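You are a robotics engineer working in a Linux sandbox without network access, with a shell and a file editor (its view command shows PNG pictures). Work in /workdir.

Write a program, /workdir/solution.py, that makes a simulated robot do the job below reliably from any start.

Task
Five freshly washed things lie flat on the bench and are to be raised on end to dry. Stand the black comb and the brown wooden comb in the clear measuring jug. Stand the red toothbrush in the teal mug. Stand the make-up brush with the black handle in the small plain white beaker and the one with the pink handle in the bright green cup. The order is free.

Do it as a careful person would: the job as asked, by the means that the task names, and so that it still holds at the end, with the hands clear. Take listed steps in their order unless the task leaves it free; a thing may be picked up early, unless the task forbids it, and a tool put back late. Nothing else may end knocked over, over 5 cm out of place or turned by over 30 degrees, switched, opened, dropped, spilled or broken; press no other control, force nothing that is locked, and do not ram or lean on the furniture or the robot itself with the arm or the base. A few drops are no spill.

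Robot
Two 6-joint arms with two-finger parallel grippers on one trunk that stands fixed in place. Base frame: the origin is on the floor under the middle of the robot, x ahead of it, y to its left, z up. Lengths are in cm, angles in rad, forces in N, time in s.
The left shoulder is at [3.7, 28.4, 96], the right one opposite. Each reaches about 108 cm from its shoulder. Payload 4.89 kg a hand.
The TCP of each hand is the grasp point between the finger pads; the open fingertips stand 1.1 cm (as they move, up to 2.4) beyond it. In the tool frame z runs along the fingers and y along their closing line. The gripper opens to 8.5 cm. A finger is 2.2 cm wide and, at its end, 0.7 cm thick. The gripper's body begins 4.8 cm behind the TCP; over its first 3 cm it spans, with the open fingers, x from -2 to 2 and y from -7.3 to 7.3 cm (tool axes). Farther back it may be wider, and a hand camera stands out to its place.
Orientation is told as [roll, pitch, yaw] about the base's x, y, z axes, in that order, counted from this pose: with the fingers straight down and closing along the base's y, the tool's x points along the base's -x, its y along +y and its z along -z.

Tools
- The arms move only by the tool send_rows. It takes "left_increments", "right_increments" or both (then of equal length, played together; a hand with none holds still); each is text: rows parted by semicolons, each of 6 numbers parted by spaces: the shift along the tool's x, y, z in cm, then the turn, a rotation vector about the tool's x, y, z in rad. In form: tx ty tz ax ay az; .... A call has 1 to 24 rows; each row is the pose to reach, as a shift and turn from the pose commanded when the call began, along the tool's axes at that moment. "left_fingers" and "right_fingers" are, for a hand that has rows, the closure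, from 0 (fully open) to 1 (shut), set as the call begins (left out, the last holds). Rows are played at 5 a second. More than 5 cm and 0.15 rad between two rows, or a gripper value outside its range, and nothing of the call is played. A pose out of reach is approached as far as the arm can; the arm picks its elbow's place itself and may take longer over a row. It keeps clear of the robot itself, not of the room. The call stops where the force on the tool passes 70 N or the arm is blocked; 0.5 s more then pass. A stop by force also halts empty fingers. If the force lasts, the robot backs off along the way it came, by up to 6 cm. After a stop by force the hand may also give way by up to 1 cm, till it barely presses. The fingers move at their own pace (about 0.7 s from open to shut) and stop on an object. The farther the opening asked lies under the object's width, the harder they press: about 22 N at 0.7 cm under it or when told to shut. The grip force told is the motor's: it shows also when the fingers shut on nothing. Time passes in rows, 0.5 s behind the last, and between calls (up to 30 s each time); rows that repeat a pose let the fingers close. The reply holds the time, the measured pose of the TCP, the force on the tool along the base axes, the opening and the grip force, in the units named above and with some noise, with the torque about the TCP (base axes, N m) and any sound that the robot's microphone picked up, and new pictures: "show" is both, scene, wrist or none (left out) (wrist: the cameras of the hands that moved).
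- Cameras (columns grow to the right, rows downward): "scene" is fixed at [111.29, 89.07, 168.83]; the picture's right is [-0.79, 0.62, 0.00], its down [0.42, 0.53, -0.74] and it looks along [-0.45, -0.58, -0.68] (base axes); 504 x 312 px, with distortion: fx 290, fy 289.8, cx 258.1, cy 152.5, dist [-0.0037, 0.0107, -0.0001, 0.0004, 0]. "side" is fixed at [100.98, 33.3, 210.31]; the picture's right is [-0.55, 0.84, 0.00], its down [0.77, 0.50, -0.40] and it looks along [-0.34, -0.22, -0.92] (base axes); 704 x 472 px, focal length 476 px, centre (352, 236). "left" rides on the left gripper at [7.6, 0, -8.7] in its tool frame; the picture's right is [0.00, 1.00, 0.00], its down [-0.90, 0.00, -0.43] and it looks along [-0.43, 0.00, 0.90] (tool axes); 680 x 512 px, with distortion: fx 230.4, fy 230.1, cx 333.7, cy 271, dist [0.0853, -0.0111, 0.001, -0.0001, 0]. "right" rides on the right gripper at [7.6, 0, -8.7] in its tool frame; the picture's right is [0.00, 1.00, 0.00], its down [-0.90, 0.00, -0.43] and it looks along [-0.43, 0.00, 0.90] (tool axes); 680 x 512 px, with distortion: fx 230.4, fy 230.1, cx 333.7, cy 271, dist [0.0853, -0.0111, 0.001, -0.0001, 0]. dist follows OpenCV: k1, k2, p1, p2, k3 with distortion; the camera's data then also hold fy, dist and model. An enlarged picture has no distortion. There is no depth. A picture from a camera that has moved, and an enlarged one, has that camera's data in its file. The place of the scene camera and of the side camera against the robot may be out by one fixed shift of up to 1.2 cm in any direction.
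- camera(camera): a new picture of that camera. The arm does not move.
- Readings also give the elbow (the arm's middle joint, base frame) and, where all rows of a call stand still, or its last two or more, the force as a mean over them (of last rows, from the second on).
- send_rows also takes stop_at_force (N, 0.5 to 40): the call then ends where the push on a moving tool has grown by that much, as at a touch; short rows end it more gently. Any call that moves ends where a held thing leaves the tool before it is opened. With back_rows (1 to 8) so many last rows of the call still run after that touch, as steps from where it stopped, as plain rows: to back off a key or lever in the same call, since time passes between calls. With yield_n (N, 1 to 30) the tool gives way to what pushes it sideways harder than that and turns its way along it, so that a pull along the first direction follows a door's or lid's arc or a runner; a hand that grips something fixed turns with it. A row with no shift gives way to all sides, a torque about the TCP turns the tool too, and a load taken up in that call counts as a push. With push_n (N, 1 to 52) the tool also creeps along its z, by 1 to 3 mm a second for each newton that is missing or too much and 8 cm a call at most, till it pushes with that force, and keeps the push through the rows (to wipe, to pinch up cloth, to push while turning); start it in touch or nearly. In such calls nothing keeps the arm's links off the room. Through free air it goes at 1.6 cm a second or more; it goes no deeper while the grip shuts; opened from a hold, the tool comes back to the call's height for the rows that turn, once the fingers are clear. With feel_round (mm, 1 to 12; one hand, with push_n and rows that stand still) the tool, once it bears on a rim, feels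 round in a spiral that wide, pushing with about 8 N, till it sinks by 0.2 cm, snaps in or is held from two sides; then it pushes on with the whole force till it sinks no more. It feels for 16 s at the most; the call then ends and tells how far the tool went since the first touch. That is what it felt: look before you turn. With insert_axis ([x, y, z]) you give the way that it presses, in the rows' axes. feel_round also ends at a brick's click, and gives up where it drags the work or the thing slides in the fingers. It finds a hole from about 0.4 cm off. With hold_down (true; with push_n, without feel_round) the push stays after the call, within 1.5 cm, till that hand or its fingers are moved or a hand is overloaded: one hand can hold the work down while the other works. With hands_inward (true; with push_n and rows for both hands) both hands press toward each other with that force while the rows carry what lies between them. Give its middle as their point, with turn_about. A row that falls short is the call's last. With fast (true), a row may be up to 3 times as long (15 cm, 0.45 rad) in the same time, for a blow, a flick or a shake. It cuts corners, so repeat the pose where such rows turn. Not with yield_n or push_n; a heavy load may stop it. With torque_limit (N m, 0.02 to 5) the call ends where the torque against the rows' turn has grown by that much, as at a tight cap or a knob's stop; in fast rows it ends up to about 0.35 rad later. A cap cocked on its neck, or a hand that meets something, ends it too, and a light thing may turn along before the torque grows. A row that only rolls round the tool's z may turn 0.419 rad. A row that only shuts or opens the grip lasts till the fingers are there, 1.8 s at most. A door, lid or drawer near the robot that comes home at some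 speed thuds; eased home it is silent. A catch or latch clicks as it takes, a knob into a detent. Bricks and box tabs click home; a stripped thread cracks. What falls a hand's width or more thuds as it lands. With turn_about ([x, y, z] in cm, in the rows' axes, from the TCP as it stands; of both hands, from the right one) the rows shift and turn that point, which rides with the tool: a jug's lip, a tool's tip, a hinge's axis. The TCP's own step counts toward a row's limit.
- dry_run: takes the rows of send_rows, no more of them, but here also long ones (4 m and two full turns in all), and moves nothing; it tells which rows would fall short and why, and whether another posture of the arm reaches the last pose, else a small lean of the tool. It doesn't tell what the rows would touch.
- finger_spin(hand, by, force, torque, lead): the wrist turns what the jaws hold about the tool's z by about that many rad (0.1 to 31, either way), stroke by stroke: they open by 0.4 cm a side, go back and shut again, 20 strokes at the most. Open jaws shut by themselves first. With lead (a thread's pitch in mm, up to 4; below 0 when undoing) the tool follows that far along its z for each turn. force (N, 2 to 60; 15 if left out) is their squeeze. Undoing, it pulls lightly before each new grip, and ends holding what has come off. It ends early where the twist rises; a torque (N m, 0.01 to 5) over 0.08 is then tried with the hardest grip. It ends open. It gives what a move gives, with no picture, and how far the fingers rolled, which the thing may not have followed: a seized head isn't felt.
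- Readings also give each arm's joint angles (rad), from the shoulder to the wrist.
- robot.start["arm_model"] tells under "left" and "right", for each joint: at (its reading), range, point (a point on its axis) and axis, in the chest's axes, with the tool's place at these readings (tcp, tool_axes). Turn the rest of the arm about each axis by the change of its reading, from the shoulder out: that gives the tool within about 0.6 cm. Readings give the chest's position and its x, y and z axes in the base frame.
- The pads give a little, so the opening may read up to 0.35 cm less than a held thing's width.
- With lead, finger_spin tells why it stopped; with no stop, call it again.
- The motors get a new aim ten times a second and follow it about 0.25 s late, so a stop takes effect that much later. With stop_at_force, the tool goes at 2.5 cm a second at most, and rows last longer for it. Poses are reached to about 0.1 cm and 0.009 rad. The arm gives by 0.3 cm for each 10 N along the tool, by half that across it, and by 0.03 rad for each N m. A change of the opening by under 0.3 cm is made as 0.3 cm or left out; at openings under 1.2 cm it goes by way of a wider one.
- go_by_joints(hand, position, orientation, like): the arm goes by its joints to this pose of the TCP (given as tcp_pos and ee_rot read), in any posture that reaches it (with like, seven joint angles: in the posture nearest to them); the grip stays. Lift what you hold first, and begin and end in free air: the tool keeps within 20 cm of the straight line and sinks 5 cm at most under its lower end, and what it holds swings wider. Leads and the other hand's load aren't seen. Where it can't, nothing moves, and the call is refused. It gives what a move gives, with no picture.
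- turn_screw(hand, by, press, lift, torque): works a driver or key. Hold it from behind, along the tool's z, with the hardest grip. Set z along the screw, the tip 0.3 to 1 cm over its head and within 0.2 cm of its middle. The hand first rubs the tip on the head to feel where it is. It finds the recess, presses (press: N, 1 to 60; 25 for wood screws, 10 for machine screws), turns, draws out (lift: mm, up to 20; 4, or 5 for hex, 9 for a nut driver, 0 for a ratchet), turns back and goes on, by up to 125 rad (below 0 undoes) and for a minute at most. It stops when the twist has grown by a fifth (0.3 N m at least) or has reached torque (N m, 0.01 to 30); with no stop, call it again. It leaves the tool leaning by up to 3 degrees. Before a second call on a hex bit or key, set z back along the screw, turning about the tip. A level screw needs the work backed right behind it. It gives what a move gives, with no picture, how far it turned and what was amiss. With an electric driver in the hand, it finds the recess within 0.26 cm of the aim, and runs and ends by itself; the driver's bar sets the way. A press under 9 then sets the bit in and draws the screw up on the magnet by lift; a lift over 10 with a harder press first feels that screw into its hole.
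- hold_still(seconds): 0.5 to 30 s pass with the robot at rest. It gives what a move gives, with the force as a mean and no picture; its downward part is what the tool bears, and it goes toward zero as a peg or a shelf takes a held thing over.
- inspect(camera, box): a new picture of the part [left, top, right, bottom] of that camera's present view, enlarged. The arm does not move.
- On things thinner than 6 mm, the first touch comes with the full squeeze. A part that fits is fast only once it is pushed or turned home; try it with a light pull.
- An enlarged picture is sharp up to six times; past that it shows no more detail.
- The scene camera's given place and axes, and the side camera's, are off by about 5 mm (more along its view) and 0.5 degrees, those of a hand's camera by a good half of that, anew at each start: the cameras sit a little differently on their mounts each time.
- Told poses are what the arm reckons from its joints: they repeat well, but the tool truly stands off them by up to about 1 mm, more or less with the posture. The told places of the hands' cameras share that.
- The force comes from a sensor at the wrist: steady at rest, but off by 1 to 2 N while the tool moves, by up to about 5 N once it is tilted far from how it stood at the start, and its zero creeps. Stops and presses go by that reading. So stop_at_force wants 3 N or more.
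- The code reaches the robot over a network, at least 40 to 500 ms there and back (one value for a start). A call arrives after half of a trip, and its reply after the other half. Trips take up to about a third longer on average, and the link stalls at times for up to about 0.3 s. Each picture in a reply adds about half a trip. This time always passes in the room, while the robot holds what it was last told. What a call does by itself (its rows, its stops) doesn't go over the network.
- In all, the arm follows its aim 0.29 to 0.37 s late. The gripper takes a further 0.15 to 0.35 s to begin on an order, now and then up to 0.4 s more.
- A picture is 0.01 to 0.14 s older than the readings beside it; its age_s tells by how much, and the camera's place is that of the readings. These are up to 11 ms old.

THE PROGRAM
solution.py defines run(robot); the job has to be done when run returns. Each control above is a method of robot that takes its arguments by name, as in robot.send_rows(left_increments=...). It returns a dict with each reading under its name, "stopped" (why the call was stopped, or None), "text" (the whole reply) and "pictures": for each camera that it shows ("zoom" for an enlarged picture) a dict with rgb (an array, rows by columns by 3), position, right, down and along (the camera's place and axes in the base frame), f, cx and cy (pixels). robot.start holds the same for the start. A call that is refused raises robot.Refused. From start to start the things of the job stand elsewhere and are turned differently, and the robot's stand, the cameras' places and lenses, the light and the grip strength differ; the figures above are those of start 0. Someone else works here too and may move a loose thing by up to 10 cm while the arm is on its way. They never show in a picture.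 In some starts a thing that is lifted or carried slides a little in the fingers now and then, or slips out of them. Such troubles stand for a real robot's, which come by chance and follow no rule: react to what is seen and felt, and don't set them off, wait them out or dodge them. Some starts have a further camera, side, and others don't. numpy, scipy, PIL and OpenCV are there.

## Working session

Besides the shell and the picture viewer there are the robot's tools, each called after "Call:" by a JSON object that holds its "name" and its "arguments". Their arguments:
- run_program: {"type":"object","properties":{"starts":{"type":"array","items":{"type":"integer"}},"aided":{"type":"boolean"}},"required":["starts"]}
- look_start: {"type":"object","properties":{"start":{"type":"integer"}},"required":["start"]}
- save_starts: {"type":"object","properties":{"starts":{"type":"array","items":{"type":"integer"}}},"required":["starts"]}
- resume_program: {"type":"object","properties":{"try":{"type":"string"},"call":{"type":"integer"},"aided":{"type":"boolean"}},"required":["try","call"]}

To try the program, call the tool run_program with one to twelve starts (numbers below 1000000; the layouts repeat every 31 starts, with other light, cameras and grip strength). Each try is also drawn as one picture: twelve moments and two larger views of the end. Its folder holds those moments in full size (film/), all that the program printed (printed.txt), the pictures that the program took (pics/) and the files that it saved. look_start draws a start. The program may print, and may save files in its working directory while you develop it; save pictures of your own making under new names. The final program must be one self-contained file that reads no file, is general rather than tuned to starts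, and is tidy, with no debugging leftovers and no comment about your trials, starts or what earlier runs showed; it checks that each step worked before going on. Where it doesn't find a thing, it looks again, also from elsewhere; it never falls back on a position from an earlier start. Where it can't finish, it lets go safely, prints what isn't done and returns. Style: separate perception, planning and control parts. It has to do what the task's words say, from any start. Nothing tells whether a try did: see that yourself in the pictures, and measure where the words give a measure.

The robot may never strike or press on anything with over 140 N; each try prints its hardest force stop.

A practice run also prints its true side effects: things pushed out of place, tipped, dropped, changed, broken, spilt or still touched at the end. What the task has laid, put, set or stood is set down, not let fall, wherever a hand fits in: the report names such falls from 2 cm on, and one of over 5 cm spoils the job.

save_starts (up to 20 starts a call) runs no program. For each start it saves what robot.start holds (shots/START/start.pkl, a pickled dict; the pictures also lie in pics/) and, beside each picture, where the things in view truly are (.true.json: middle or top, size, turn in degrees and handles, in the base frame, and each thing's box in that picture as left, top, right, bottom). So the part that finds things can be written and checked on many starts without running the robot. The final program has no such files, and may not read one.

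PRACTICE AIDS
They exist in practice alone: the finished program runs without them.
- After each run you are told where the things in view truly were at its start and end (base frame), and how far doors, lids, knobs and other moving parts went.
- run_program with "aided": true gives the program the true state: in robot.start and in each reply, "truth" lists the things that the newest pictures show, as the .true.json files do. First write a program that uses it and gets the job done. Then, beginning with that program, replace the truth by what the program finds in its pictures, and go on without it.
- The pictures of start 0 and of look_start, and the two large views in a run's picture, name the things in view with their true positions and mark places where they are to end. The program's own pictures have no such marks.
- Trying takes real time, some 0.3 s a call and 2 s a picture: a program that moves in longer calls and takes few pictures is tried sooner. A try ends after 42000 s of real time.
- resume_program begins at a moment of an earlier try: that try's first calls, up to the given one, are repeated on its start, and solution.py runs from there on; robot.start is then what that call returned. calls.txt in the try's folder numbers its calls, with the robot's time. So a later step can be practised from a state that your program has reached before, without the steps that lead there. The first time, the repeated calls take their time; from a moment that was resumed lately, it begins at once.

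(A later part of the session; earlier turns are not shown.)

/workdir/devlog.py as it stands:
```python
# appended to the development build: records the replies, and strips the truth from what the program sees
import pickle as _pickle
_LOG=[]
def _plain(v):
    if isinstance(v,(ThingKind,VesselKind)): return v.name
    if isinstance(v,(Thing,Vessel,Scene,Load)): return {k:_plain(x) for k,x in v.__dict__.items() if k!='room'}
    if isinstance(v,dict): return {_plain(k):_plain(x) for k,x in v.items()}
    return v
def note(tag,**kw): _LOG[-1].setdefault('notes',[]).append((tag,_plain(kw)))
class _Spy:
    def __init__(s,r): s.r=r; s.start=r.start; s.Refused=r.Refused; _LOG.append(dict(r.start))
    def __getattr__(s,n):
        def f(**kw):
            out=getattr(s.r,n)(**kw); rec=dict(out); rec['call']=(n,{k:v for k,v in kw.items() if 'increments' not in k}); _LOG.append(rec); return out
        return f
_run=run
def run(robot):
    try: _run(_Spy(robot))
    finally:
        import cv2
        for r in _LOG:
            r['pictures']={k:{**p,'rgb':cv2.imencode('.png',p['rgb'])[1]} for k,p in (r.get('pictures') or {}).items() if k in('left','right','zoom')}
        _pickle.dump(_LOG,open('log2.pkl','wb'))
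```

Call:
{"name": "run_program", "arguments": {"starts": [97,101,102,103,104,105,106,107,108], "aided": true}}

```text
start 97: the program ran to its end; ended at 977 s after 324 calls; force stops 0; side effects: black face brush on the floor; picture: runs/018_start97/film.png
truly, at the start (base frame, cm): toothbrush middle [72.2, -53.6, 86.7], turned -73.0 degrees; tooth mug top [75.1, -25.5, 86.5], turned 16.0 degrees; comb middle [75.0, 45.0, 86.2], turned -90.0 degrees; bench jug top [67.4, 11.7, 86.4], turned 95.0 degrees; comb middle [61.8, 46.2, 86.2], turned -107.0 degrees; make-up brush middle [86.3, -6.0, 87.0], turned -86.0 degrees; rinse beaker top [77.0, -11.6, 86.5], turned 81.0 degrees; make-up brush middle [91.2, -6.0, 87.0], turned -95.0 degrees; soda cup top [63.4, -8.2, 86.5], turned 150.0 degrees; weighing cup middle [63.4, -8.2, 89.8], turned 150.0 degrees; bench jug middle [67.3, 13.1, 93.2], turned 95.0 degrees; tooth mug middle [75.1, -25.5, 91.0], turned 16.0 degrees; rinsing beaker middle [77.0, -11.6, 90.0], turned 81.0 degrees; ultraviolet steriliser box start button middle [87.8, 25.9, 91.2], slid to -0.0 (shut 0.0, open 0.3); heated roller middle [90.0, -19.5, 89.0], turned -90.0 degrees; heated roller middle [90.0, -29.9, 89.0], turned -90.0 degrees
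truly, at the end (base frame, cm): toothbrush middle [77.3, -25.1, 95.5], turned 18.0 degrees; tooth mug top [75.1, -25.5, 86.5], turned 16.0 degrees; comb middle [71.6, 12.7, 95.8], turned -164.0 degrees; bench jug top [67.4, 11.7, 86.4], turned 95.0 degrees; comb middle [67.6, 6.4, 98.2], turned 91.0 degrees; make-up brush middle [-9.7, -29.6, 0.9], turned -1.0 degrees; rinse beaker top [77.0, -11.6, 86.5], turned 81.0 degrees; make-up brush middle [66.1, -7.6, 93.9], turned 10.0 degrees; soda cup top [63.4, -8.2, 86.5], turned 150.0 degrees
truly, parts that move: ultraviolet steriliser box start button slides from 0 (shut) to 3 (open) mm: -0 at the start, -0 to -0 on the way, -0 at the end; brush washer switch slides from 0 (shut) to 18 (open) mm: 0 at the start, 0 to 0 on the way, 0 at the end; electric toothbrush power button slides from 0 (shut) to 3 (open) mm: -0 at the start, -0 to -0 on the way, -0 at the end; ultraviolet steriliser box lid turns from 0 (shut) to 100 (open) degrees: -0 at the start, -0 to -0 on the way, -0 at the end; brush washer pad turns from 0 (shut) to 360 (open) degrees: 0 at the start, 0 to 0 on the way, 0 at the end; straightener arm turns from 0 (shut) to 9 (open) degrees: 9 at the start, 9 to 9 on the way, 9 at the end; hair straightener heat slider slides from 0 (shut) to 24 (open) mm: 0 at the start, 0 to 0 on the way, 0 at the end; ultrasonic cleaner start button slides from 0 (shut) to 3 (open) mm: -0 at the start, -0 to -0 on the way, -0 at the end
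survey 86.25 [0.65, 0.74, 0.66, 0.52] [('black m', 0.68, 0), ('pink ma', 0.74, 0), ('red too', 0.82, 0), ('black c', 0.75, 0), ('brown c', 0.79, 0)]
  probe [ 78. -41.] 86.05
  plan black make-up brush left [ 4.5  -0.26  0.1   3.14] False 4
black m t+0.89 t+1.03 t-0.10
Setback: it slipped out of the fingers. Looking at the bench again.
survey 86.05 [0.66, 0.76, 0.64, 0.53] [('pink ma', 0.76, 0), ('red too', 0.85, 0), ('black c', 0.7, 0), ('brown c', 0.79, 0)]
  fallen black make-up brush (0.5316431747430272, array([ 81.8, -12. ,  91.2]), array([ 0.97,  0.24, -0.05]))
  plan black make-up brush right [10.5  0.   0.   0. ] False 4
black m
Setback: it is no longer where it was. Looking at the bench again.
survey 86.05 [0.66, 0.76, 0.63, 0.55] [('pink ma', 0.75, 0), ('red too', 0.85, 0), ('black c', 0.67, 0), ('brown c', 0.79, 0)]
  fallen black make-up brush False
pink ma t-0.03 h0.87 0.6 v0.78 0.1 v0.77 0.1 st 0.62
red too t-0.01 h0.90 0.3 v0.74 0.3 v0.75 0.3 st 0.44
black c t-0.05
Setback: it slipped out of the fingers. Looking at the bench again.
survey 86.05 [0.58, 0.67, 0.62, 0.55] [('pink ma', 0.34, 1), ('red too', 0.69, 1), ('black c', 0.7, 0), ('brown c', 0.8, 0)]
  fallen black make-up brush (0.7067632608658645, array([98.1,  2.7, 97. ]), array([-0.48,  0.73,  0.49]))
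black c t-0.05 h0.00 0.0 v0.43 0.0 v0.37 0.1 st 0.62
  sight 0.89 9.6
brown c t-0.04 h0.83 1.4 h0.85 0.7 v0.29 0.1 v0.34 0.1 st 0.44
black m
Setback: no hand can get at it. Looking at the bench again.
survey 86.05 [0.59, 0.66, 0.63, 0.46] [('pink ma', 0.36, 1), ('red too', 0.67, 1), ('black c', 0.46, 1), ('brown c', 0.67, 1)]
  fallen black make-up brush (0.32982629716358014, array([76.3, -9.6, 94. ]), array([-0.1 ,  0.06,  0.99]))
All five things are seen standing in their vessels.

start 101: the program ran to its end; ended at 587 s after 211 calls; force stops 0; side effects: none; picture: runs/018_start101/film.png
truly, at the start (base frame, cm): toothbrush middle [72.6, -56.3, 86.7], turned 105.0 degrees; tooth mug top [80.6, -23.3, 86.5], turned -146.0 degrees; comb middle [74.4, 49.2, 86.2], turned -104.0 degrees; bench jug top [72.2, 3.4, 86.4], turned 97.0 degrees; comb middle [61.2, 45.6, 86.2], turned 94.0 degrees; make-up brush middle [86.3, -6.0, 87.0], turned -86.0 degrees; rinse beaker top [62.8, 20.8, 86.5], turned 4.0 degrees; make-up brush middle [91.2, -6.0, 87.0], turned -95.0 degrees; soda cup top [67.6, -13.2, 86.5], turned -36.0 degrees; rinsing beaker middle [62.8, 20.8, 90.0], turned 4.0 degrees; weighing cup middle [67.6, -13.2, 89.8], turned -36.0 degrees; bench jug middle [72.0, 4.8, 93.2], turned 97.0 degrees; tooth mug middle [80.6, -23.3, 91.0], turned -146.0 degrees; ultraviolet steriliser box start button middle [87.8, 25.9, 91.2], slid to -0.0 (shut 0.0, open 0.3)
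truly, at the end (base frame, cm): toothbrush middle [82.8, -22.6, 95.4], turned 19.0 degrees; tooth mug top [80.6, -23.3, 86.5], turned -146.0 degrees; comb middle [76.3, 4.5, 95.8], turned -166.0 degrees; bench jug top [72.2, 3.4, 86.4], turned 97.0 degrees; comb middle [72.4, 0.7, 96.2], turned 87.0 degrees; make-up brush middle [64.2, 22.0, 93.9], turned 41.0 degrees; rinse beaker top [62.8, 20.8, 86.5], turned 4.0 degrees; make-up brush middle [69.8, -12.6, 93.1], turned 20.0 degrees; soda cup top [67.6, -13.2, 86.5], turned -36.0 degrees
truly, parts that move: ultraviolet steriliser box start button slides from 0 (shut) to 3 (open) mm: -0 at the start, -0 to -0 on the way, -0 at the end; brush washer switch slides from 0 (shut) to 18 (open) mm: 0 at the start, 0 to 0 on the way, 0 at the end; brush washer pad turns from 0 (shut) to 360 (open) degrees: 0 at the start, 0 to 0 on the way, 0 at the end; electric toothbrush power button slides from 0 (shut) to 3 (open) mm: -0 at the start, -0 to -0 on the way, -0 at the end; ultraviolet steriliser box lid turns from 0 (shut) to 100 (open) degrees: -0 at the start, -0 to -0 on the way, -0 at the end; wax warmer dial turns from 0 (shut) to 180 (open) degrees: 0 at the start, 0 to 0 on the way, 0 at the end; straightener arm turns from 0 (shut) to 9 (open) degrees: 9 at the start, 9 to 9 on the way, 9 at the end; nail lamp tray slides from 0 (shut) to 100 (open) mm: 0 at the start, 0 to 0 on the way, 0 at the end
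survey 86.25 [0.71, 0.75, 0.71, 0.53] [('black m', 0.71, 0), ('pink ma', 0.78, 0), ('red too', 0.81, 0), ('black c', 0.79, 0), ('brown c', 0.92, 0)]
  probe [ 66. -41.] 86.03
black m t-0.05 h0.69 0.8 v0.71 0.1 v0.70 0.2 st 0.70
pink ma t+0.02 h0.87 0.4 v0.71 0.0 v0.74 0.1 st 0.70
red too t+0.01 h0.80 0.3 v0.79 0.1 v0.77 0.0 st 0.38
  sight 0.9 6.0
black c t+0.02
Setback: it slipped out of the fingers. Looking at the bench again.
survey 86.03 [0.68, 0.67, 0.56, 0.54] [('black m', 0.51, 1), ('pink ma', 0.69, 1), ('red too', 0.64, 1), ('black c', 0.8, 0), ('brown c', 0.9, 0)]
black c t+0.03 h0.77 0.1 v0.36 0.2 v0.36 0.1 st 0.64
brown c t+0.01 h0.80 1.3 h0.70 0.1 v0.39 0.4 v0.44 0.1 st 0.66
survey 86.03 [0.7, 0.66, 0.57, 0.45] [('black m', 0.53, 1), ('pink ma', 0.69, 1), ('red too', 0.64, 1), ('black c', 0.54, 1), ('brown c', 0.69, 1)]
All five things are seen standing in their vessels.

start 102: the program ran to its end; ended at 541 s after 197 calls; force stops 0; side effects: none; picture: runs/018_start102/film.png
truly, at the start (base frame, cm): toothbrush middle [72.3, -66.2, 86.7], turned 106.0 degrees; tooth mug top [84.4, -43.9, 86.5], turned -93.0 degrees; comb middle [80.0, 40.0, 86.2], turned -90.0 degrees; bench jug top [79.8, 18.1, 86.4], turned -94.0 degrees; comb middle [72.3, 48.2, 86.2], turned -106.0 degrees; make-up brush middle [91.3, -11.0, 87.0], turned -86.0 degrees; rinse beaker top [73.0, -4.8, 86.5], turned 128.0 degrees; make-up brush middle [96.2, -11.0, 87.0], turned -95.0 degrees; soda cup top [84.0, -16.7, 86.5], turned 4.0 degrees; bench jug middle [79.7, 16.6, 93.2], turned -94.0 degrees; rinsing beaker middle [73.0, -4.8, 90.0], turned 128.0 degrees; tooth mug middle [84.4, -43.9, 91.0], turned -93.0 degrees; weighing cup middle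 [84.0, -16.7, 89.8], turned 4.0 degrees
truly, at the end (base frame, cm): toothbrush middle [86.7, -44.0, 95.5], turned 0.0 degrees; tooth mug top [84.4, -43.9, 86.5], turned -93.0 degrees; comb middle [84.1, 16.9, 95.8], turned 168.0 degrees; bench jug top [79.9, 18.1, 86.4], turned -95.0 degrees; comb middle [80.1, 13.5, 98.1], turned 91.0 degrees; make-up brush middle [74.7, -3.9, 93.9], turned 32.0 degrees; rinse beaker top [73.0, -4.8, 86.5], turned 128.0 degrees; make-up brush middle [86.6, -16.0, 93.9], turned 12.0 degrees; soda cup top [84.0, -16.7, 86.5], turned 4.0 degrees
truly, parts that move: ultraviolet steriliser box start button slides from 0 (shut) to 3 (open) mm: -0 at the start, -0 to -0 on the way, -0 at the end; brush washer pad turns from 0 (shut) to 360 (open) degrees: 0 at the start, 0 to 0 on the way, 0 at the end; brush washer switch slides from 0 (shut) to 18 (open) mm: 0 at the start, 0 to 0 on the way, 0 at the end; electric toothbrush power button slides from 0 (shut) to 3 (open) mm: -0 at the start, -0 to -0 on the way, -0 at the end; ultraviolet steriliser box lid turns from 0 (shut) to 100 (open) degrees: -0 at the start, -0 to -0 on the way, -0 at the end; wax warmer dial turns from 0 (shut) to 180 (open) degrees: 0 at the start, 0 to 0 on the way, 0 at the end; straightener arm turns from 0 (shut) to 9 (open) degrees: 9 at the start, 9 to 9 on the way, 9 at the end; ultrasonic cleaner start button slides from 0 (shut) to 3 (open) mm: -0 at the start, -0 to -0 on the way, -0 at the end
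survey 86.25 [0.59, 0.64, 0.6, 0.34] [('black m', 0.63, 0), ('pink ma', 0.77, 0), ('red too', 0.8, 0), ('black c', 0.68, 0), ('brown c', 0.91, 0)]
  probe [ 69. -41.] 86.03
  plan black make-up brush right [3.   0.26 0.1  0.  ] False 4
  sight 0.69 0.4
  sight 0.58 1.0
  sight 0.92 1.0
black m t-0.01 t+0.00 h0.61 0.7 v0.69 0.0 v0.61 0.0 st 0.60
pink ma t+0.00 h0.87 0.5 v0.78 0.1 v0.80 0.1 st 0.66
  watcher 10.1
red too t+0.01 h0.72 0.7 v0.75 0.0 v0.73 0.0 st 0.44
black c t+0.04 h0.72 0.2 v0.32 0.2 v0.29 0.2 st 0.54
  sight 0.97 8.7
brown c t+0.06 h0.87 1.4 h0.87 0.0 v0.40 0.2 v0.40 0.2 st 0.74
survey 86.03 [0.52, 0.56, 0.51, 0.28] [('black m', 0.47, 1), ('pink ma', 0.47, 1), ('red too', 0.49, 1), ('black c', 0.42, 1), ('brown c', 0.56, 1)]
All five things are seen standing in their vessels.

start 103: the program ran to its end; ended at 517 s after 172 calls; force stops 0; side effects: none; picture: runs/018_start103/film.png
truly, at the start (base frame, cm): toothbrush middle [69.7, -45.2, 86.7], turned -119.0 degrees; tooth mug top [57.1, -25.9, 86.5], turned -14.0 degrees; comb middle [66.4, 51.7, 86.2], turned 85.0 degrees; bench jug top [70.2, 12.7, 86.4], turned -1.0 degrees; comb middle [56.4, 48.4, 86.2], turned -87.0 degrees; make-up brush middle [81.3, -6.0, 87.0], turned -86.0 degrees; rinse beaker top [55.8, 20.8, 86.5], turned 107.0 degrees; make-up brush middle [86.2, -6.0, 87.0], turned -95.0 degrees; soda cup top [68.0, -6.6, 86.5], turned -156.0 degrees; tooth mug middle [57.1, -25.9, 91.0], turned -14.0 degrees; rinsing beaker middle [55.8, 20.8, 90.0], turned 107.0 degrees; bench jug middle [71.7, 12.7, 93.2], turned -1.0 degrees; weighing cup middle [68.0, -6.6, 89.8], turned -156.0 degrees; ultraviolet steriliser box start button middle [82.8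, 25.9, 91.2], slid to -0.0 (shut 0.0, open 0.3); ultraviolet steriliser box lid middle [84.9, 39.0, 91.7], turned to -0.0 degrees (shut 0.0, open 100.0); ultraviolet steriliser box middle [85.0, 36.6, 88.5], turned -90.0 degrees
truly, at the end (base frame, cm): toothbrush middle [59.4, -25.9, 95.5], turned -1.0 degrees; tooth mug top [57.1, -25.9, 86.5], turned -14.0 degrees; comb middle [71.2, 8.6, 95.8], turned 107.0 degrees; bench jug top [70.2, 12.7, 86.4], turned -1.0 degrees; comb middle [72.5, 16.8, 98.2], turned -120.0 degrees; make-up brush middle [57.0, 22.5, 93.9], turned 59.0 degrees; rinse beaker top [55.9, 21.0, 86.5], turned 107.0 degrees; make-up brush middle [70.4, -5.1, 93.9], turned 27.0 degrees; soda cup top [68.1, -6.6, 86.5], turned -156.0 degrees; toothbrush head middle [88.8, -73.0, 104.9], turned -90.0 degrees; electric toothbrush power button middle [87.4, -73.0, 96.5], slid to -0.0 (shut 0.0, open 0.3); gel nail swatch middle [82.0, 58.8, 86.5], turned -96.0 degrees
truly, parts that move: ultraviolet steriliser box start button slides from 0 (shut) to 3 (open) mm: -0 at the start, -0 to -0 on the way, -0 at the end; ultraviolet steriliser box lid turns from 0 (shut) to 100 (open) degrees: -0 at the start, -0 to -0 on the way, -0 at the end; electric toothbrush power button slides from 0 (shut) to 3 (open) mm: -0 at the start, -0 to -0 on the way, -0 at the end; brush washer switch slides from 0 (shut) to 18 (open) mm: 0 at the start, 0 to 0 on the way, 0 at the end; ultrasonic cleaner lid turns from 0 (shut) to 105 (open) degrees: -0 at the start, -0 to -0 on the way, -0 at the end; wax warmer dial turns from 0 (shut) to 180 (open) degrees: 0 at the start, 0 to 0 on the way, 0 at the end; ultrasonic cleaner start button slides from 0 (shut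) to 3 (open) mm: -0 at the start, -0 to -0 on the way, -0 at the end; brush washer pad turns from 0 (shut) to 360 (open) degrees: 0 at the start, 0 to 0 on the way, 0 at the end
survey 86.25 [0.75, 0.72, 0.49, 0.53] [('black m', 0.74, 0), ('pink ma', 0.8, 0), ('red too', 0.85, 0), ('black c', 0.89, 0), ('brown c', 0.95, 0)]
  probe [ 63. -41.] 86.0
black m t-0.10 h0.79 0.7 v0.76 0.2 v0.68 0.2 st 0.67
pink ma t-0.03 h0.85 0.7 v0.70 0.0 v0.71 0.0 st 0.60
red too t-0.04 h0.83 0.2 v0.85 0.1 v0.84 0.1 st 0.51
black c t+0.05 h0.00 0.0 v0.33 0.3 v0.36 0.4 st 0.51
brown c t+0.02 h0.68 0.2 v0.24 0.2 v0.24 0.1 st 0.58
survey 86.0 [0.65, 0.69, 0.46, 0.46] [('black m', 0.61, 1), ('pink ma', 0.44, 1), ('red too', 0.52, 1), ('black c', 0.45, 1), ('brown c', 0.63, 1)]
All five things are seen standing in their vessels.

start 104: the program ran to its end; ended at 543 s after 174 calls; force stops 0; side effects: none; picture: runs/018_start104/film.png
truly, at the start (base frame, cm): toothbrush middle [68.4, -55.1, 86.7], turned -15.0 degrees; comb middle [70.5, 56.8, 86.2], turned 106.0 degrees; bench jug top [63.3, 14.6, 86.4], turned 19.0 degrees; comb middle [63.6, 33.6, 86.2], turned 16.0 degrees; make-up brush middle [81.3, -11.0, 87.0], turned -86.0 degrees; rinse beaker top [72.0, 0.4, 86.5], turned 99.0 degrees; make-up brush middle [86.2, -11.0, 87.0], turned -95.0 degrees; soda cup top [64.3, -13.3, 86.5], turned -72.0 degrees; bench jug middle [64.7, 15.1, 93.2], turned 19.0 degrees; weighing cup middle [64.3, -13.3, 89.8], turned -72.0 degrees; tooth mug middle [65.3, -34.4, 91.0], turned 163.0 degrees; ultraviolet steriliser box start button middle [82.8, 20.9, 91.2], slid to -0.0 (shut 0.0, open 0.3); heated roller middle [85.0, -24.5, 89.0], turned -90.0 degrees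; rinsing beaker middle [72.0, 0.4, 90.0], turned 99.0 degrees; heated roller middle [86.2, -29.7, 89.0], turned -90.0 degrees; ultraviolet steriliser box lid middle [84.9, 34.0, 91.7], turned to -0.0 degrees (shut 0.0, open 100.0)
truly, at the end (base frame, cm): toothbrush middle [67.0, -34.5, 94.8], turned -5.0 degrees; comb middle [65.9, 11.9, 95.7], turned 142.0 degrees; bench jug top [63.0, 14.6, 86.4], turned 16.0 degrees; comb middle [62.1, 19.3, 98.3], turned -80.0 degrees; make-up brush middle [73.8, 0.9, 93.9], turned 18.0 degrees; rinse beaker top [72.0, 0.4, 86.5], turned 99.0 degrees; make-up brush middle [67.0, -12.7, 93.9], turned 13.0 degrees; soda cup top [64.3, -13.3, 86.5], turned -72.0 degrees; tooth mug middle [65.3, -34.4, 91.0], turned 163.0 degrees; toothbrush head middle [88.8, -78.0, 104.9], turned -90.0 degrees; gel nail swatch middle [82.0, 53.8, 86.5], turned -96.0 degrees
truly, parts that move: ultraviolet steriliser box start button slides from 0 (shut) to 3 (open) mm: -0 at the start, -0 to -0 on the way, -0 at the end; ultraviolet steriliser box lid turns from 0 (shut) to 100 (open) degrees: -0 at the start, -0 to -0 on the way, -0 at the end; electric toothbrush power button slides from 0 (shut) to 3 (open) mm: -0 at the start, -0 to -0 on the way, -0 at the end; brush washer pad turns from 0 (shut) to 360 (open) degrees: 0 at the start, 0 to 0 on the way, 0 at the end; brush washer switch slides from 0 (shut) to 18 (open) mm: 0 at the start, 0 to 0 on the way, 0 at the end; nail lamp timer button slides from 0 (shut) to 3 (open) mm: -0 at the start, -0 to -0 on the way, -0 at the end; wax warmer dial turns from 0 (shut) to 180 (open) degrees: 0 at the start, 0 to 0 on the way, 0 at the end; roller heater lid turns from 0 (shut) to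 100 (open) degrees: -0 at the start, -0 to -0 on the way, -0 at the end
survey 86.0 [0.7, 0.72, 0.66, 0.61] [('black m', 0.71, 0), ('pink ma', 0.79, 0), ('red too', 0.85, 0), ('black c', 0.81, 0), ('brown c', 0.87, 0)]
  probe [ 78. -44.] 86.04
black m t-0.03 h0.65 0.3 v0.66 0.1 v0.59 0.1 st 0.63
pink ma t+0.03 h0.83 0.0 v0.75 0.0 v0.79 0.2 st 0.66
red too t-0.01 h0.73 0.3 v0.83 0.1 v0.83 0.1 st 0.66
black c t+0.00 h0.75 1.5 h0.78 0.1 v0.45 0.2 v0.38 0.0 st 0.58
  watcher 24.6
brown c t+0.02 h0.00 0.0 v0.23 0.1 v0.23 0.1 st 0.53
survey 86.04 [0.67, 0.65, 0.55, 0.5] [('black m', 0.49, 1), ('pink ma', 0.49, 1), ('red too', 0.71, 1), ('black c', 0.32, 1), ('brown c', 0.63, 1)]
All five things are seen standing in their vessels.

start 105: the program ran to its end; ended at 483 s after 174 calls; force stops 0; side effects: none; picture: runs/018_start105/film.png
truly, at the start (base frame, cm): toothbrush middle [71.1, -60.9, 86.7], turned -68.0 degrees; tooth mug top [59.1, -45.5, 86.5], turned -145.0 degrees; comb middle [71.5, 40.0, 86.2], turned -104.0 degrees; bench jug top [60.0, -5.3, 86.4], turned 95.0 degrees; comb middle [57.1, 27.7, 86.2], turned -84.0 degrees; make-up brush middle [81.3, -16.0, 87.0], turned -86.0 degrees; rinse beaker top [73.5, -8.1, 86.5], turned 35.0 degrees; make-up brush middle [86.2, -16.0, 87.0], turned -95.0 degrees; soda cup top [66.6, -23.8, 86.5], turned 148.0 degrees; bench jug middle [59.9, -3.8, 93.2], turned 95.0 degrees; tooth mug middle [59.1, -45.5, 91.0], turned -145.0 degrees; ultraviolet steriliser box start button middle [82.8, 15.9, 91.2], slid to -0.0 (shut 0.0, open 0.3); weighing cup middle [66.6, -23.8, 89.8], turned 148.0 degrees; rinsing beaker middle [73.5, -8.1, 90.0], turned 35.0 degrees; ultraviolet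 steriliser box lid middle [84.9, 29.0, 91.7], turned to -0.0 degrees (shut 0.0, open 100.0); ultraviolet steriliser box middle [85.0, 26.6, 88.5], turned -90.0 degrees
truly, at the end (base frame, cm): toothbrush middle [61.3, -46.2, 95.5], turned -17.0 degrees; tooth mug top [59.1, -45.5, 86.5], turned -145.0 degrees; comb middle [64.6, -4.2, 95.9], turned -167.0 degrees; bench jug top [60.1, -5.3, 86.4], turned 95.0 degrees; comb middle [60.1, -8.0, 96.2], turned 85.0 degrees; make-up brush middle [72.9, -6.3, 93.9], turned 100.0 degrees; rinse beaker top [73.5, -8.1, 86.5], turned 35.0 degrees; make-up brush middle [68.4, -24.0, 92.7], turned 7.0 degrees; soda cup top [66.6, -23.8, 86.5], turned 148.0 degrees; tooth mug middle [59.1, -45.5, 91.0], turned -145.0 degrees
truly, parts that move: ultraviolet steriliser box start button slides from 0 (shut) to 3 (open) mm: -0 at the start, -0 to -0 on the way, -0 at the end; ultraviolet steriliser box lid turns from 0 (shut) to 100 (open) degrees: -0 at the start, -0 to -0 on the way, -0 at the end; brush washer pad turns from 0 (shut) to 360 (open) degrees: 0 at the start, 0 to 0 on the way, 0 at the end; brush washer switch slides from 0 (shut) to 18 (open) mm: 0 at the start, 0 to 0 on the way, 0 at the end; nail lamp timer button slides from 0 (shut) to 3 (open) mm: -0 at the start, -0 to -0 on the way, -0 at the end; wax warmer dial turns from 0 (shut) to 180 (open) degrees: 0 at the start, 0 to 0 on the way, 0 at the end; roller heater lid turns from 0 (shut) to 100 (open) degrees: -0 at the start, -0 to -0 on the way, -0 at the end; roller heater switch slides from 0 (shut) to 18 (open) mm: 0 at the start, 0 to 0 on the way, 0 at the end
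survey 86.5 [0.65, 0.6, 0.65, 0.57] [('black m', 0.71, 0), ('pink ma', 0.8, 0), ('red too', 0.89, 0), ('black c', 0.79, 0), ('brown c', 0.8, 0)]
  probe [ 75. -38.] 86.02
black m t-0.04 h0.56 1.3 h0.52 0.1 v0.57 0.1 v0.54 0.0 st 0.53
pink ma t+0.01 h0.81 0.3 v0.72 0.1 v0.75 0.1 st 0.73
red too t-0.01 h0.71 0.4 v0.74 0.0 v0.75 0.1 st 0.51
black c t+0.02 h0.00 0.0 v0.31 0.1 v0.29 0.1 st 0.58
brown c t+0.04 h0.85 2.3 h0.74 0.0 v0.39 0.2 v0.37 0.2 st 0.58
survey 86.02 [0.62, 0.56, 0.49, 0.4] [('black m', 0.5, 1), ('pink ma', 0.64, 1), ('red too', 0.63, 1), ('black c', 0.42, 1), ('brown c', 0.73, 1)]
All five things are seen standing in their vessels.

start 106: the program ran to its end; ended at 601 s after 207 calls; force stops 0; side effects: none; picture: runs/018_start106/film.png
truly, at the start (base frame, cm): toothbrush middle [80.7, -61.3, 86.7], turned -170.0 degrees; tooth mug top [68.9, -44.8, 86.5], turned 149.0 degrees; comb middle [77.3, 49.1, 86.2], turned -31.0 degrees; bench jug top [80.4, 15.9, 86.4], turned -96.0 degrees; comb middle [68.4, 13.6, 86.2], turned 95.0 degrees; make-up brush middle [91.3, -16.0, 87.0], turned -86.0 degrees; rinse beaker top [78.7, -2.1, 86.5], turned -108.0 degrees; make-up brush middle [96.2, -16.0, 87.0], turned -95.0 degrees; soda cup top [81.3, -23.9, 86.5], turned 43.0 degrees; tooth mug middle [68.9, -44.8, 91.0], turned 149.0 degrees; weighing cup middle [81.3, -23.9, 89.8], turned 43.0 degrees; bench jug middle [80.3, 14.4, 93.2], turned -96.0 degrees; heated roller middle [95.0, -29.5, 89.0], turned -90.0 degrees; heated roller middle [95.0, -39.9, 89.0], turned -90.0 degrees; rinsing beaker middle [78.7, -2.1, 90.0], turned -108.0 degrees; heated roller middle [96.2, -34.7, 89.0], turned -90.0 degrees
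truly, at the end (base frame, cm): toothbrush middle [71.2, -45.4, 95.5], turned -14.0 degrees; tooth mug top [68.9, -44.8, 86.5], turned 149.0 degrees; comb middle [84.8, 14.8, 95.8], turned 169.0 degrees; bench jug top [80.4, 15.9, 86.4], turned -96.0 degrees; comb middle [80.6, 11.2, 98.2], turned 93.0 degrees; make-up brush middle [80.4, -1.2, 93.9], turned 30.0 degrees; rinse beaker top [78.7, -2.1, 86.5], turned -108.0 degrees; make-up brush middle [84.0, -23.0, 93.9], turned 13.0 degrees; soda cup top [81.3, -23.9, 86.5], turned 43.0 degrees; tooth mug middle [68.9, -44.8, 91.0], turned 149.0 degrees
truly, parts that move: ultraviolet steriliser box start button slides from 0 (shut) to 3 (open) mm: -0 at the start, -0 to -0 on the way, -0 at the end; brush washer pad turns from 0 (shut) to 360 (open) degrees: 0 at the start, 0 to 0 on the way, 0 at the end; electric toothbrush power button slides from 0 (shut) to 3 (open) mm: -0 at the start, -0 to -0 on the way, -0 at the end; ultraviolet steriliser box lid turns from 0 (shut) to 100 (open) degrees: -0 at the start, -0 to -0 on the way, -0 at the end; brush washer switch slides from 0 (shut) to 18 (open) mm: 0 at the start, 0 to 0 on the way, 0 at the end; nail lamp timer button slides from 0 (shut) to 3 (open) mm: -0 at the start, -0 to -0 on the way, -0 at the end; wax warmer dial turns from 0 (shut) to 180 (open) degrees: 0 at the start, 0 to 0 on the way, 0 at the end; straightener arm turns from 0 (shut) to 9 (open) degrees: 9 at the start, 9 to 9 on the way, 9 at the end
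survey 86.0 [0.67, 0.73, 0.63, 0.4] [('black m', 0.75, 0), ('pink ma', 0.82, 0), ('red too', 0.86, 0), ('black c', 0.71, 0), ('brown c', 0.86, 0)]
  probe [ 87. -44.] 85.98
  plan black make-up brush right [ 9.9   0.63 -0.1   0.  ] True 13
black m t-0.02 h0.73 0.5 v0.68 0.1 v0.62 0.0 st 0.65
pink ma t-0.02 h0.87 0.3 v0.79 0.1 v0.78 0.0 st 0.69
red too t+0.04
Setback: it slipped out of the fingers. Looking at the bench again.
survey 85.98 [0.65, 0.66, 0.58, 0.4] [('black m', 0.62, 1), ('pink ma', 0.53, 1), ('red too', 0.86, 0), ('black c', 0.7, 0), ('brown c', 0.86, 0)]
red too t+0.04 h0.56 1.0 v0.73 0.1 v0.74 0.2 st 0.42
black c t+0.02 h0.85 1.4 h0.85 0.2 v0.39 0.2 v0.34 0.2 st 0.51
  watcher 13.2
brown c t+0.02 h0.00 0.0 v0.29 0.1 v0.33 0.0 st 0.45
survey 85.98 [0.6, 0.65, 0.54, 0.36] [('black m', 0.63, 1), ('pink ma', 0.54, 1), ('red too', 0.65, 1), ('black c', 0.53, 1), ('brown c', 0.7, 1)]
All five things are seen standing in their vessels.

start 107: the program ran to its end; ended at 547 s after 192 calls; force stops 0; side effects: none; picture: runs/018_start107/film.png
truly, at the start (base frame, cm): toothbrush middle [80.6, -48.3, 86.7], turned -42.0 degrees; tooth mug top [78.2, -31.8, 86.5], turned -49.0 degrees; comb middle [79.1, 66.8, 86.2], turned -13.0 degrees; bench jug top [75.5, 14.0, 86.4], turned 153.0 degrees; comb middle [69.0, 41.9, 86.2], turned -90.0 degrees; make-up brush middle [91.3, -6.0, 87.0], turned -86.0 degrees; rinse beaker top [73.3, -1.5, 86.5], turned -172.0 degrees; make-up brush middle [96.2, -6.0, 87.0], turned -95.0 degrees; soda cup top [82.5, -12.1, 86.5], turned -124.0 degrees; tooth mug middle [78.2, -31.8, 91.0], turned -49.0 degrees; rinsing beaker middle [73.3, -1.5, 90.0], turned -172.0 degrees; weighing cup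 middle [82.5, -12.1, 89.8], turned -124.0 degrees; bench jug middle [74.2, 14.6, 93.2], turned 153.0 degrees; heated roller middle [95.0, -19.5, 89.0], turned -90.0 degrees; heated roller middle [95.0, -29.9, 89.0], turned -90.0 degrees; heated roller middle [96.2, -24.7, 89.0], turned -90.0 degrees
truly, at the end (base frame, cm): toothbrush middle [80.4, -31.2, 95.5], turned 15.0 degrees; tooth mug top [78.2, -31.8, 86.5], turned -49.0 degrees; comb middle [75.8, 14.9, 94.4], turned -134.0 degrees; bench jug top [75.5, 14.0, 86.4], turned 153.0 degrees; comb middle [77.5, 11.2, 97.0], turned 83.0 degrees; make-up brush middle [74.9, -0.6, 93.9], turned 32.0 degrees; rinse beaker top [73.2, -1.5, 86.5], turned -172.0 degrees; make-up brush middle [84.9, -10.6, 93.9], turned 23.0 degrees; soda cup top [82.6, -12.1, 86.5], turned -124.0 degrees
truly, parts that move: ultraviolet steriliser box start button slides from 0 (shut) to 3 (open) mm: -0 at the start, -0 to -0 on the way, -0 at the end; brush washer switch slides from 0 (shut) to 18 (open) mm: 0 at the start, 0 to 0 on the way, 0 at the end; brush washer pad turns from 0 (shut) to 360 (open) degrees: 0 at the start, 0 to 0 on the way, 0 at the end; electric toothbrush power button slides from 0 (shut) to 3 (open) mm: -0 at the start, -0 to -0 on the way, -0 at the end; ultraviolet steriliser box lid turns from 0 (shut) to 100 (open) degrees: -0 at the start, -0 to -0 on the way, -0 at the end; straightener arm turns from 0 (shut) to 9 (open) degrees: 9 at the start, 9 to 9 on the way, 9 at the end; wax warmer dial turns from 0 (shut) to 180 (open) degrees: 0 at the start, 0 to 0 on the way, 0 at the end; nail lamp tray slides from 0 (shut) to 100 (open) mm: 0 at the start, 0 to 0 on the way, 0 at the end
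survey 86.25 [0.6, 0.69, 0.68, 0.45] [('black m', 0.67, 0), ('pink ma', 0.75, 0), ('red too', 0.89, 0), ('black c', 0.77, 0), ('brown c', 0.89, 0)]
  probe [ 87. -44.] 86.0
  plan black make-up brush right [4.5  0.26 0.1  0.  ] False 5
  sight 0.52 0.6
black m t-0.02 t+0.03 h0.62 0.4 v0.67 0.1 v0.62 0.1 st 0.59
pink ma t-0.00 h0.87 0.2 v0.77 0.1 v0.79 0.1 st 0.68
  sight 0.98 6.5
red too t+0.02 h0.69 0.1 v0.74 0.2 v0.77 0.2 st 0.32
black c t+0.04 h0.94 0.0 v0.24 0.2 v0.20 0.2 st 0.46
brown c t+0.06 h0.87 0.1 v0.39 0.1 v0.37 0.0 st 0.38
survey 86.0 [0.57, 0.63, 0.54, 0.34] [('black m', 0.58, 1), ('pink ma', 0.5, 1), ('red too', 0.75, 1), ('black c', 0.51, 1), ('brown c', 0.57, 1)]
All five things are seen standing in their vessels.

start 108: the program ran to its end; ended at 717 s after 251 calls; force stops 0; side effects: none; picture: runs/018_start108/film.png
truly, at the start (base frame, cm): toothbrush middle [75.7, -63.3, 86.7], turned -66.0 degrees; tooth mug top [64.2, -42.7, 86.5], turned 11.0 degrees; comb middle [70.6, 51.2, 86.2], turned 83.0 degrees; bench jug top [64.6, 22.2, 86.4], turned -67.0 degrees; comb middle [55.3, 51.0, 86.2], turned -98.0 degrees; make-up brush middle [81.3, -11.0, 87.0], turned -86.0 degrees; rinse beaker top [72.4, -10.3, 86.5], turned 3.0 degrees; make-up brush middle [86.2, -11.0, 87.0], turned -95.0 degrees; soda cup top [59.8, -6.3, 86.5], turned 83.0 degrees; tooth mug middle [64.2, -42.7, 91.0], turned 11.0 degrees; bench jug middle [65.2, 20.8, 93.2], turned -67.0 degrees; heated roller middle [85.0, -34.9, 89.0], turned -90.0 degrees; heated roller middle [86.2, -40.1, 89.0], turned -90.0 degrees; heated roller middle [86.2, -29.7, 89.0], turned -90.0 degrees; heated roller middle [85.0, -24.5, 89.0], turned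 -90.0 degrees; rinsing beaker middle [72.4, -10.3, 90.0], turned 3.0 degrees
truly, at the end (base frame, cm): toothbrush middle [66.4, -43.4, 95.5], turned -13.0 degrees; tooth mug top [64.2, -42.7, 86.5], turned 11.0 degrees; comb middle [63.2, 22.0, 94.5], turned 7.0 degrees; bench jug top [64.6, 22.2, 86.4], turned -68.0 degrees; comb middle [62.4, 23.0, 96.6], turned -7.0 degrees; make-up brush middle [74.0, -9.4, 93.9], turned 30.0 degrees; rinse beaker top [72.4, -10.3, 86.5], turned 3.0 degrees; make-up brush middle [61.4, -5.7, 92.7], turned 26.0 degrees; soda cup top [59.8, -6.3, 86.5], turned 83.0 degrees; tooth mug middle [64.2, -42.7, 91.0], turned 11.0 degrees; toothbrush head middle [88.8, -78.0, 104.9], turned -90.0 degrees; gel nail swatch middle [82.0, 53.8, 86.5], turned -96.0 degrees
truly, parts that move: ultraviolet steriliser box start button slides from 0 (shut) to 3 (open) mm: -0 at the start, -0 to -0 on the way, -0 at the end; electric toothbrush power button slides from 0 (shut) to 3 (open) mm: -0 at the start, -0 to -0 on the way, -0 at the end; brush washer pad turns from 0 (shut) to 360 (open) degrees: 0 at the start, 0 to 0 on the way, 0 at the end; brush washer switch slides from 0 (shut) to 18 (open) mm: 0 at the start, 0 to 0 on the way, 0 at the end; ultraviolet steriliser box lid turns from 0 (shut) to 100 (open) degrees: -0 at the start, -0 to -0 on the way, -0 at the end; nail lamp timer button slides from 0 (shut) to 3 (open) mm: -0 at the start, -0 to -0 on the way, -0 at the end; wax warmer dial turns from 0 (shut) to 180 (open) degrees: 0 at the start, 0 to 0 on the way, 0 at the end; roller heater switch slides from 0 (shut) to 18 (open) mm: 0 at the start, 0 to 0 on the way, 0 at the end
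survey 86.0 [0.69, 0.79, 0.7, 0.61] [('black m', 0.69, 0), ('pink ma', 0.77, 0), ('red too', 0.9, 0), ('black c', 0.9, 0), ('brown c', 0.95, 0)]
  probe [ 75. -32.] 86.04
black m t-0.03 h0.74 0.6 v0.70 0.1 v0.66 0.0 st 0.63
pink ma t+0.01 h0.85 0.2 v0.73 0.1 v0.73 0.1 st 0.64
red too t+0.02 h0.83 0.3 v0.83 0.1 v0.78 0.1 st 0.52
black c t-0.04
Setback: it slipped out of the fingers. Looking at the bench again.
survey 86.04 [0.67, 0.72, 0.59, 0.61] [('black m', 0.49, 1), ('pink ma', 0.7, 1), ('red too', 0.73, 1), ('black c', 0.89, 0), ('brown c', 0.95, 0)]
black c t-0.03
Setback: it slipped out of the fingers. Looking at the bench again.
survey 86.04 [0.67, 0.71, 0.59, 0.61] [('black m', 0.5, 1), ('pink ma', 0.6, 1), ('red too', 0.69, 1), ('black c', 0.93, 0), ('brown c', 0.95, 0)]
brown c t-0.03 h0.67 0.2 v0.40 0.2 v0.37 0.3 st 0.61
  plan black comb left [ 7.5  -0.26  0.    0.  ] False 2
black c t-0.04 t-0.03 h0.00 0.0 v0.36 0.1 v0.38 0.2 st 0.23
black c t-0.04 t-0.03 h0.00 0.0 v0.36 0.1 v0.38 0.2
Setback: it does not show in its vessel. Looking at the bench again.
survey 86.04 [0.67, 0.71, 0.58, 0.45] [('black m', 0.49, 1), ('pink ma', 0.61, 1), ('red too', 0.71, 1), ('black c', 0.49, 1), ('brown c', 0.74, 1)]
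All five things are seen standing in their vessels.
```

```bash
cd /workdir && ls && wc -l src/*.py solution.py && cat build.py
```

```text
a.txt
b.txt
ba.py
build.py
col.py
dev.py
devlog.py
e1.py
e10.py
e2.py
e3.py
e4.py
e5.py
e6.py
e7.py
e8.py
e9.py
ed.py
faults.py
fin.py
lg.py
m1.png
m2.png
m_s.png
m_side0.png
m_side1.png
m_w.png
meas.py
mont.py
pics
runs
shots
solution.py
src
src_v1
start0
t10.py
t11.py
t12.py
t13.py
t14.py
t15.py
t16.py
t17.py
t18.py
t19.py
t2.py
t20.py
t21.py
t22.py
t23.py
t24.py
t25.py
t26.py
t27.py
t28.py
t29.py
t3.py
t30.py
t31.py
t32.py
t33.py
t34.py
t35.py
t36.py
t37.py
t38.py
t39.py
t4.py
t40.py
t41.py
t42.py
t43.py
t44.py
t45.py
t46.py
t47.py
t5.py
t6.py
t7.py
t8.py
t9.py
tab.py
tp.py
v.png
    67 src/p0_base.py
   222 src/p1_models.py
   751 src/p2_perception.py
   375 src/p3_planning.py
    79 src/p4_control.py
   448 src/p5_job.py
  1971 solution.py
  3913 total
import sys,glob,re
s='\n'.join(open(f).read() for f in sorted(glob.glob('/workdir/src/p*.py')))
if 'final' in sys.argv:
    s=''.join(l for l in s.splitlines(True) if not l.rstrip().endswith('#DEV'))
else: s+='\n'+open('/workdir/devlog.py').read()
open('/workdir/solution.py','w').write(s); compile(s,'s','exec'); print(len(s.splitlines()),'lines')
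```

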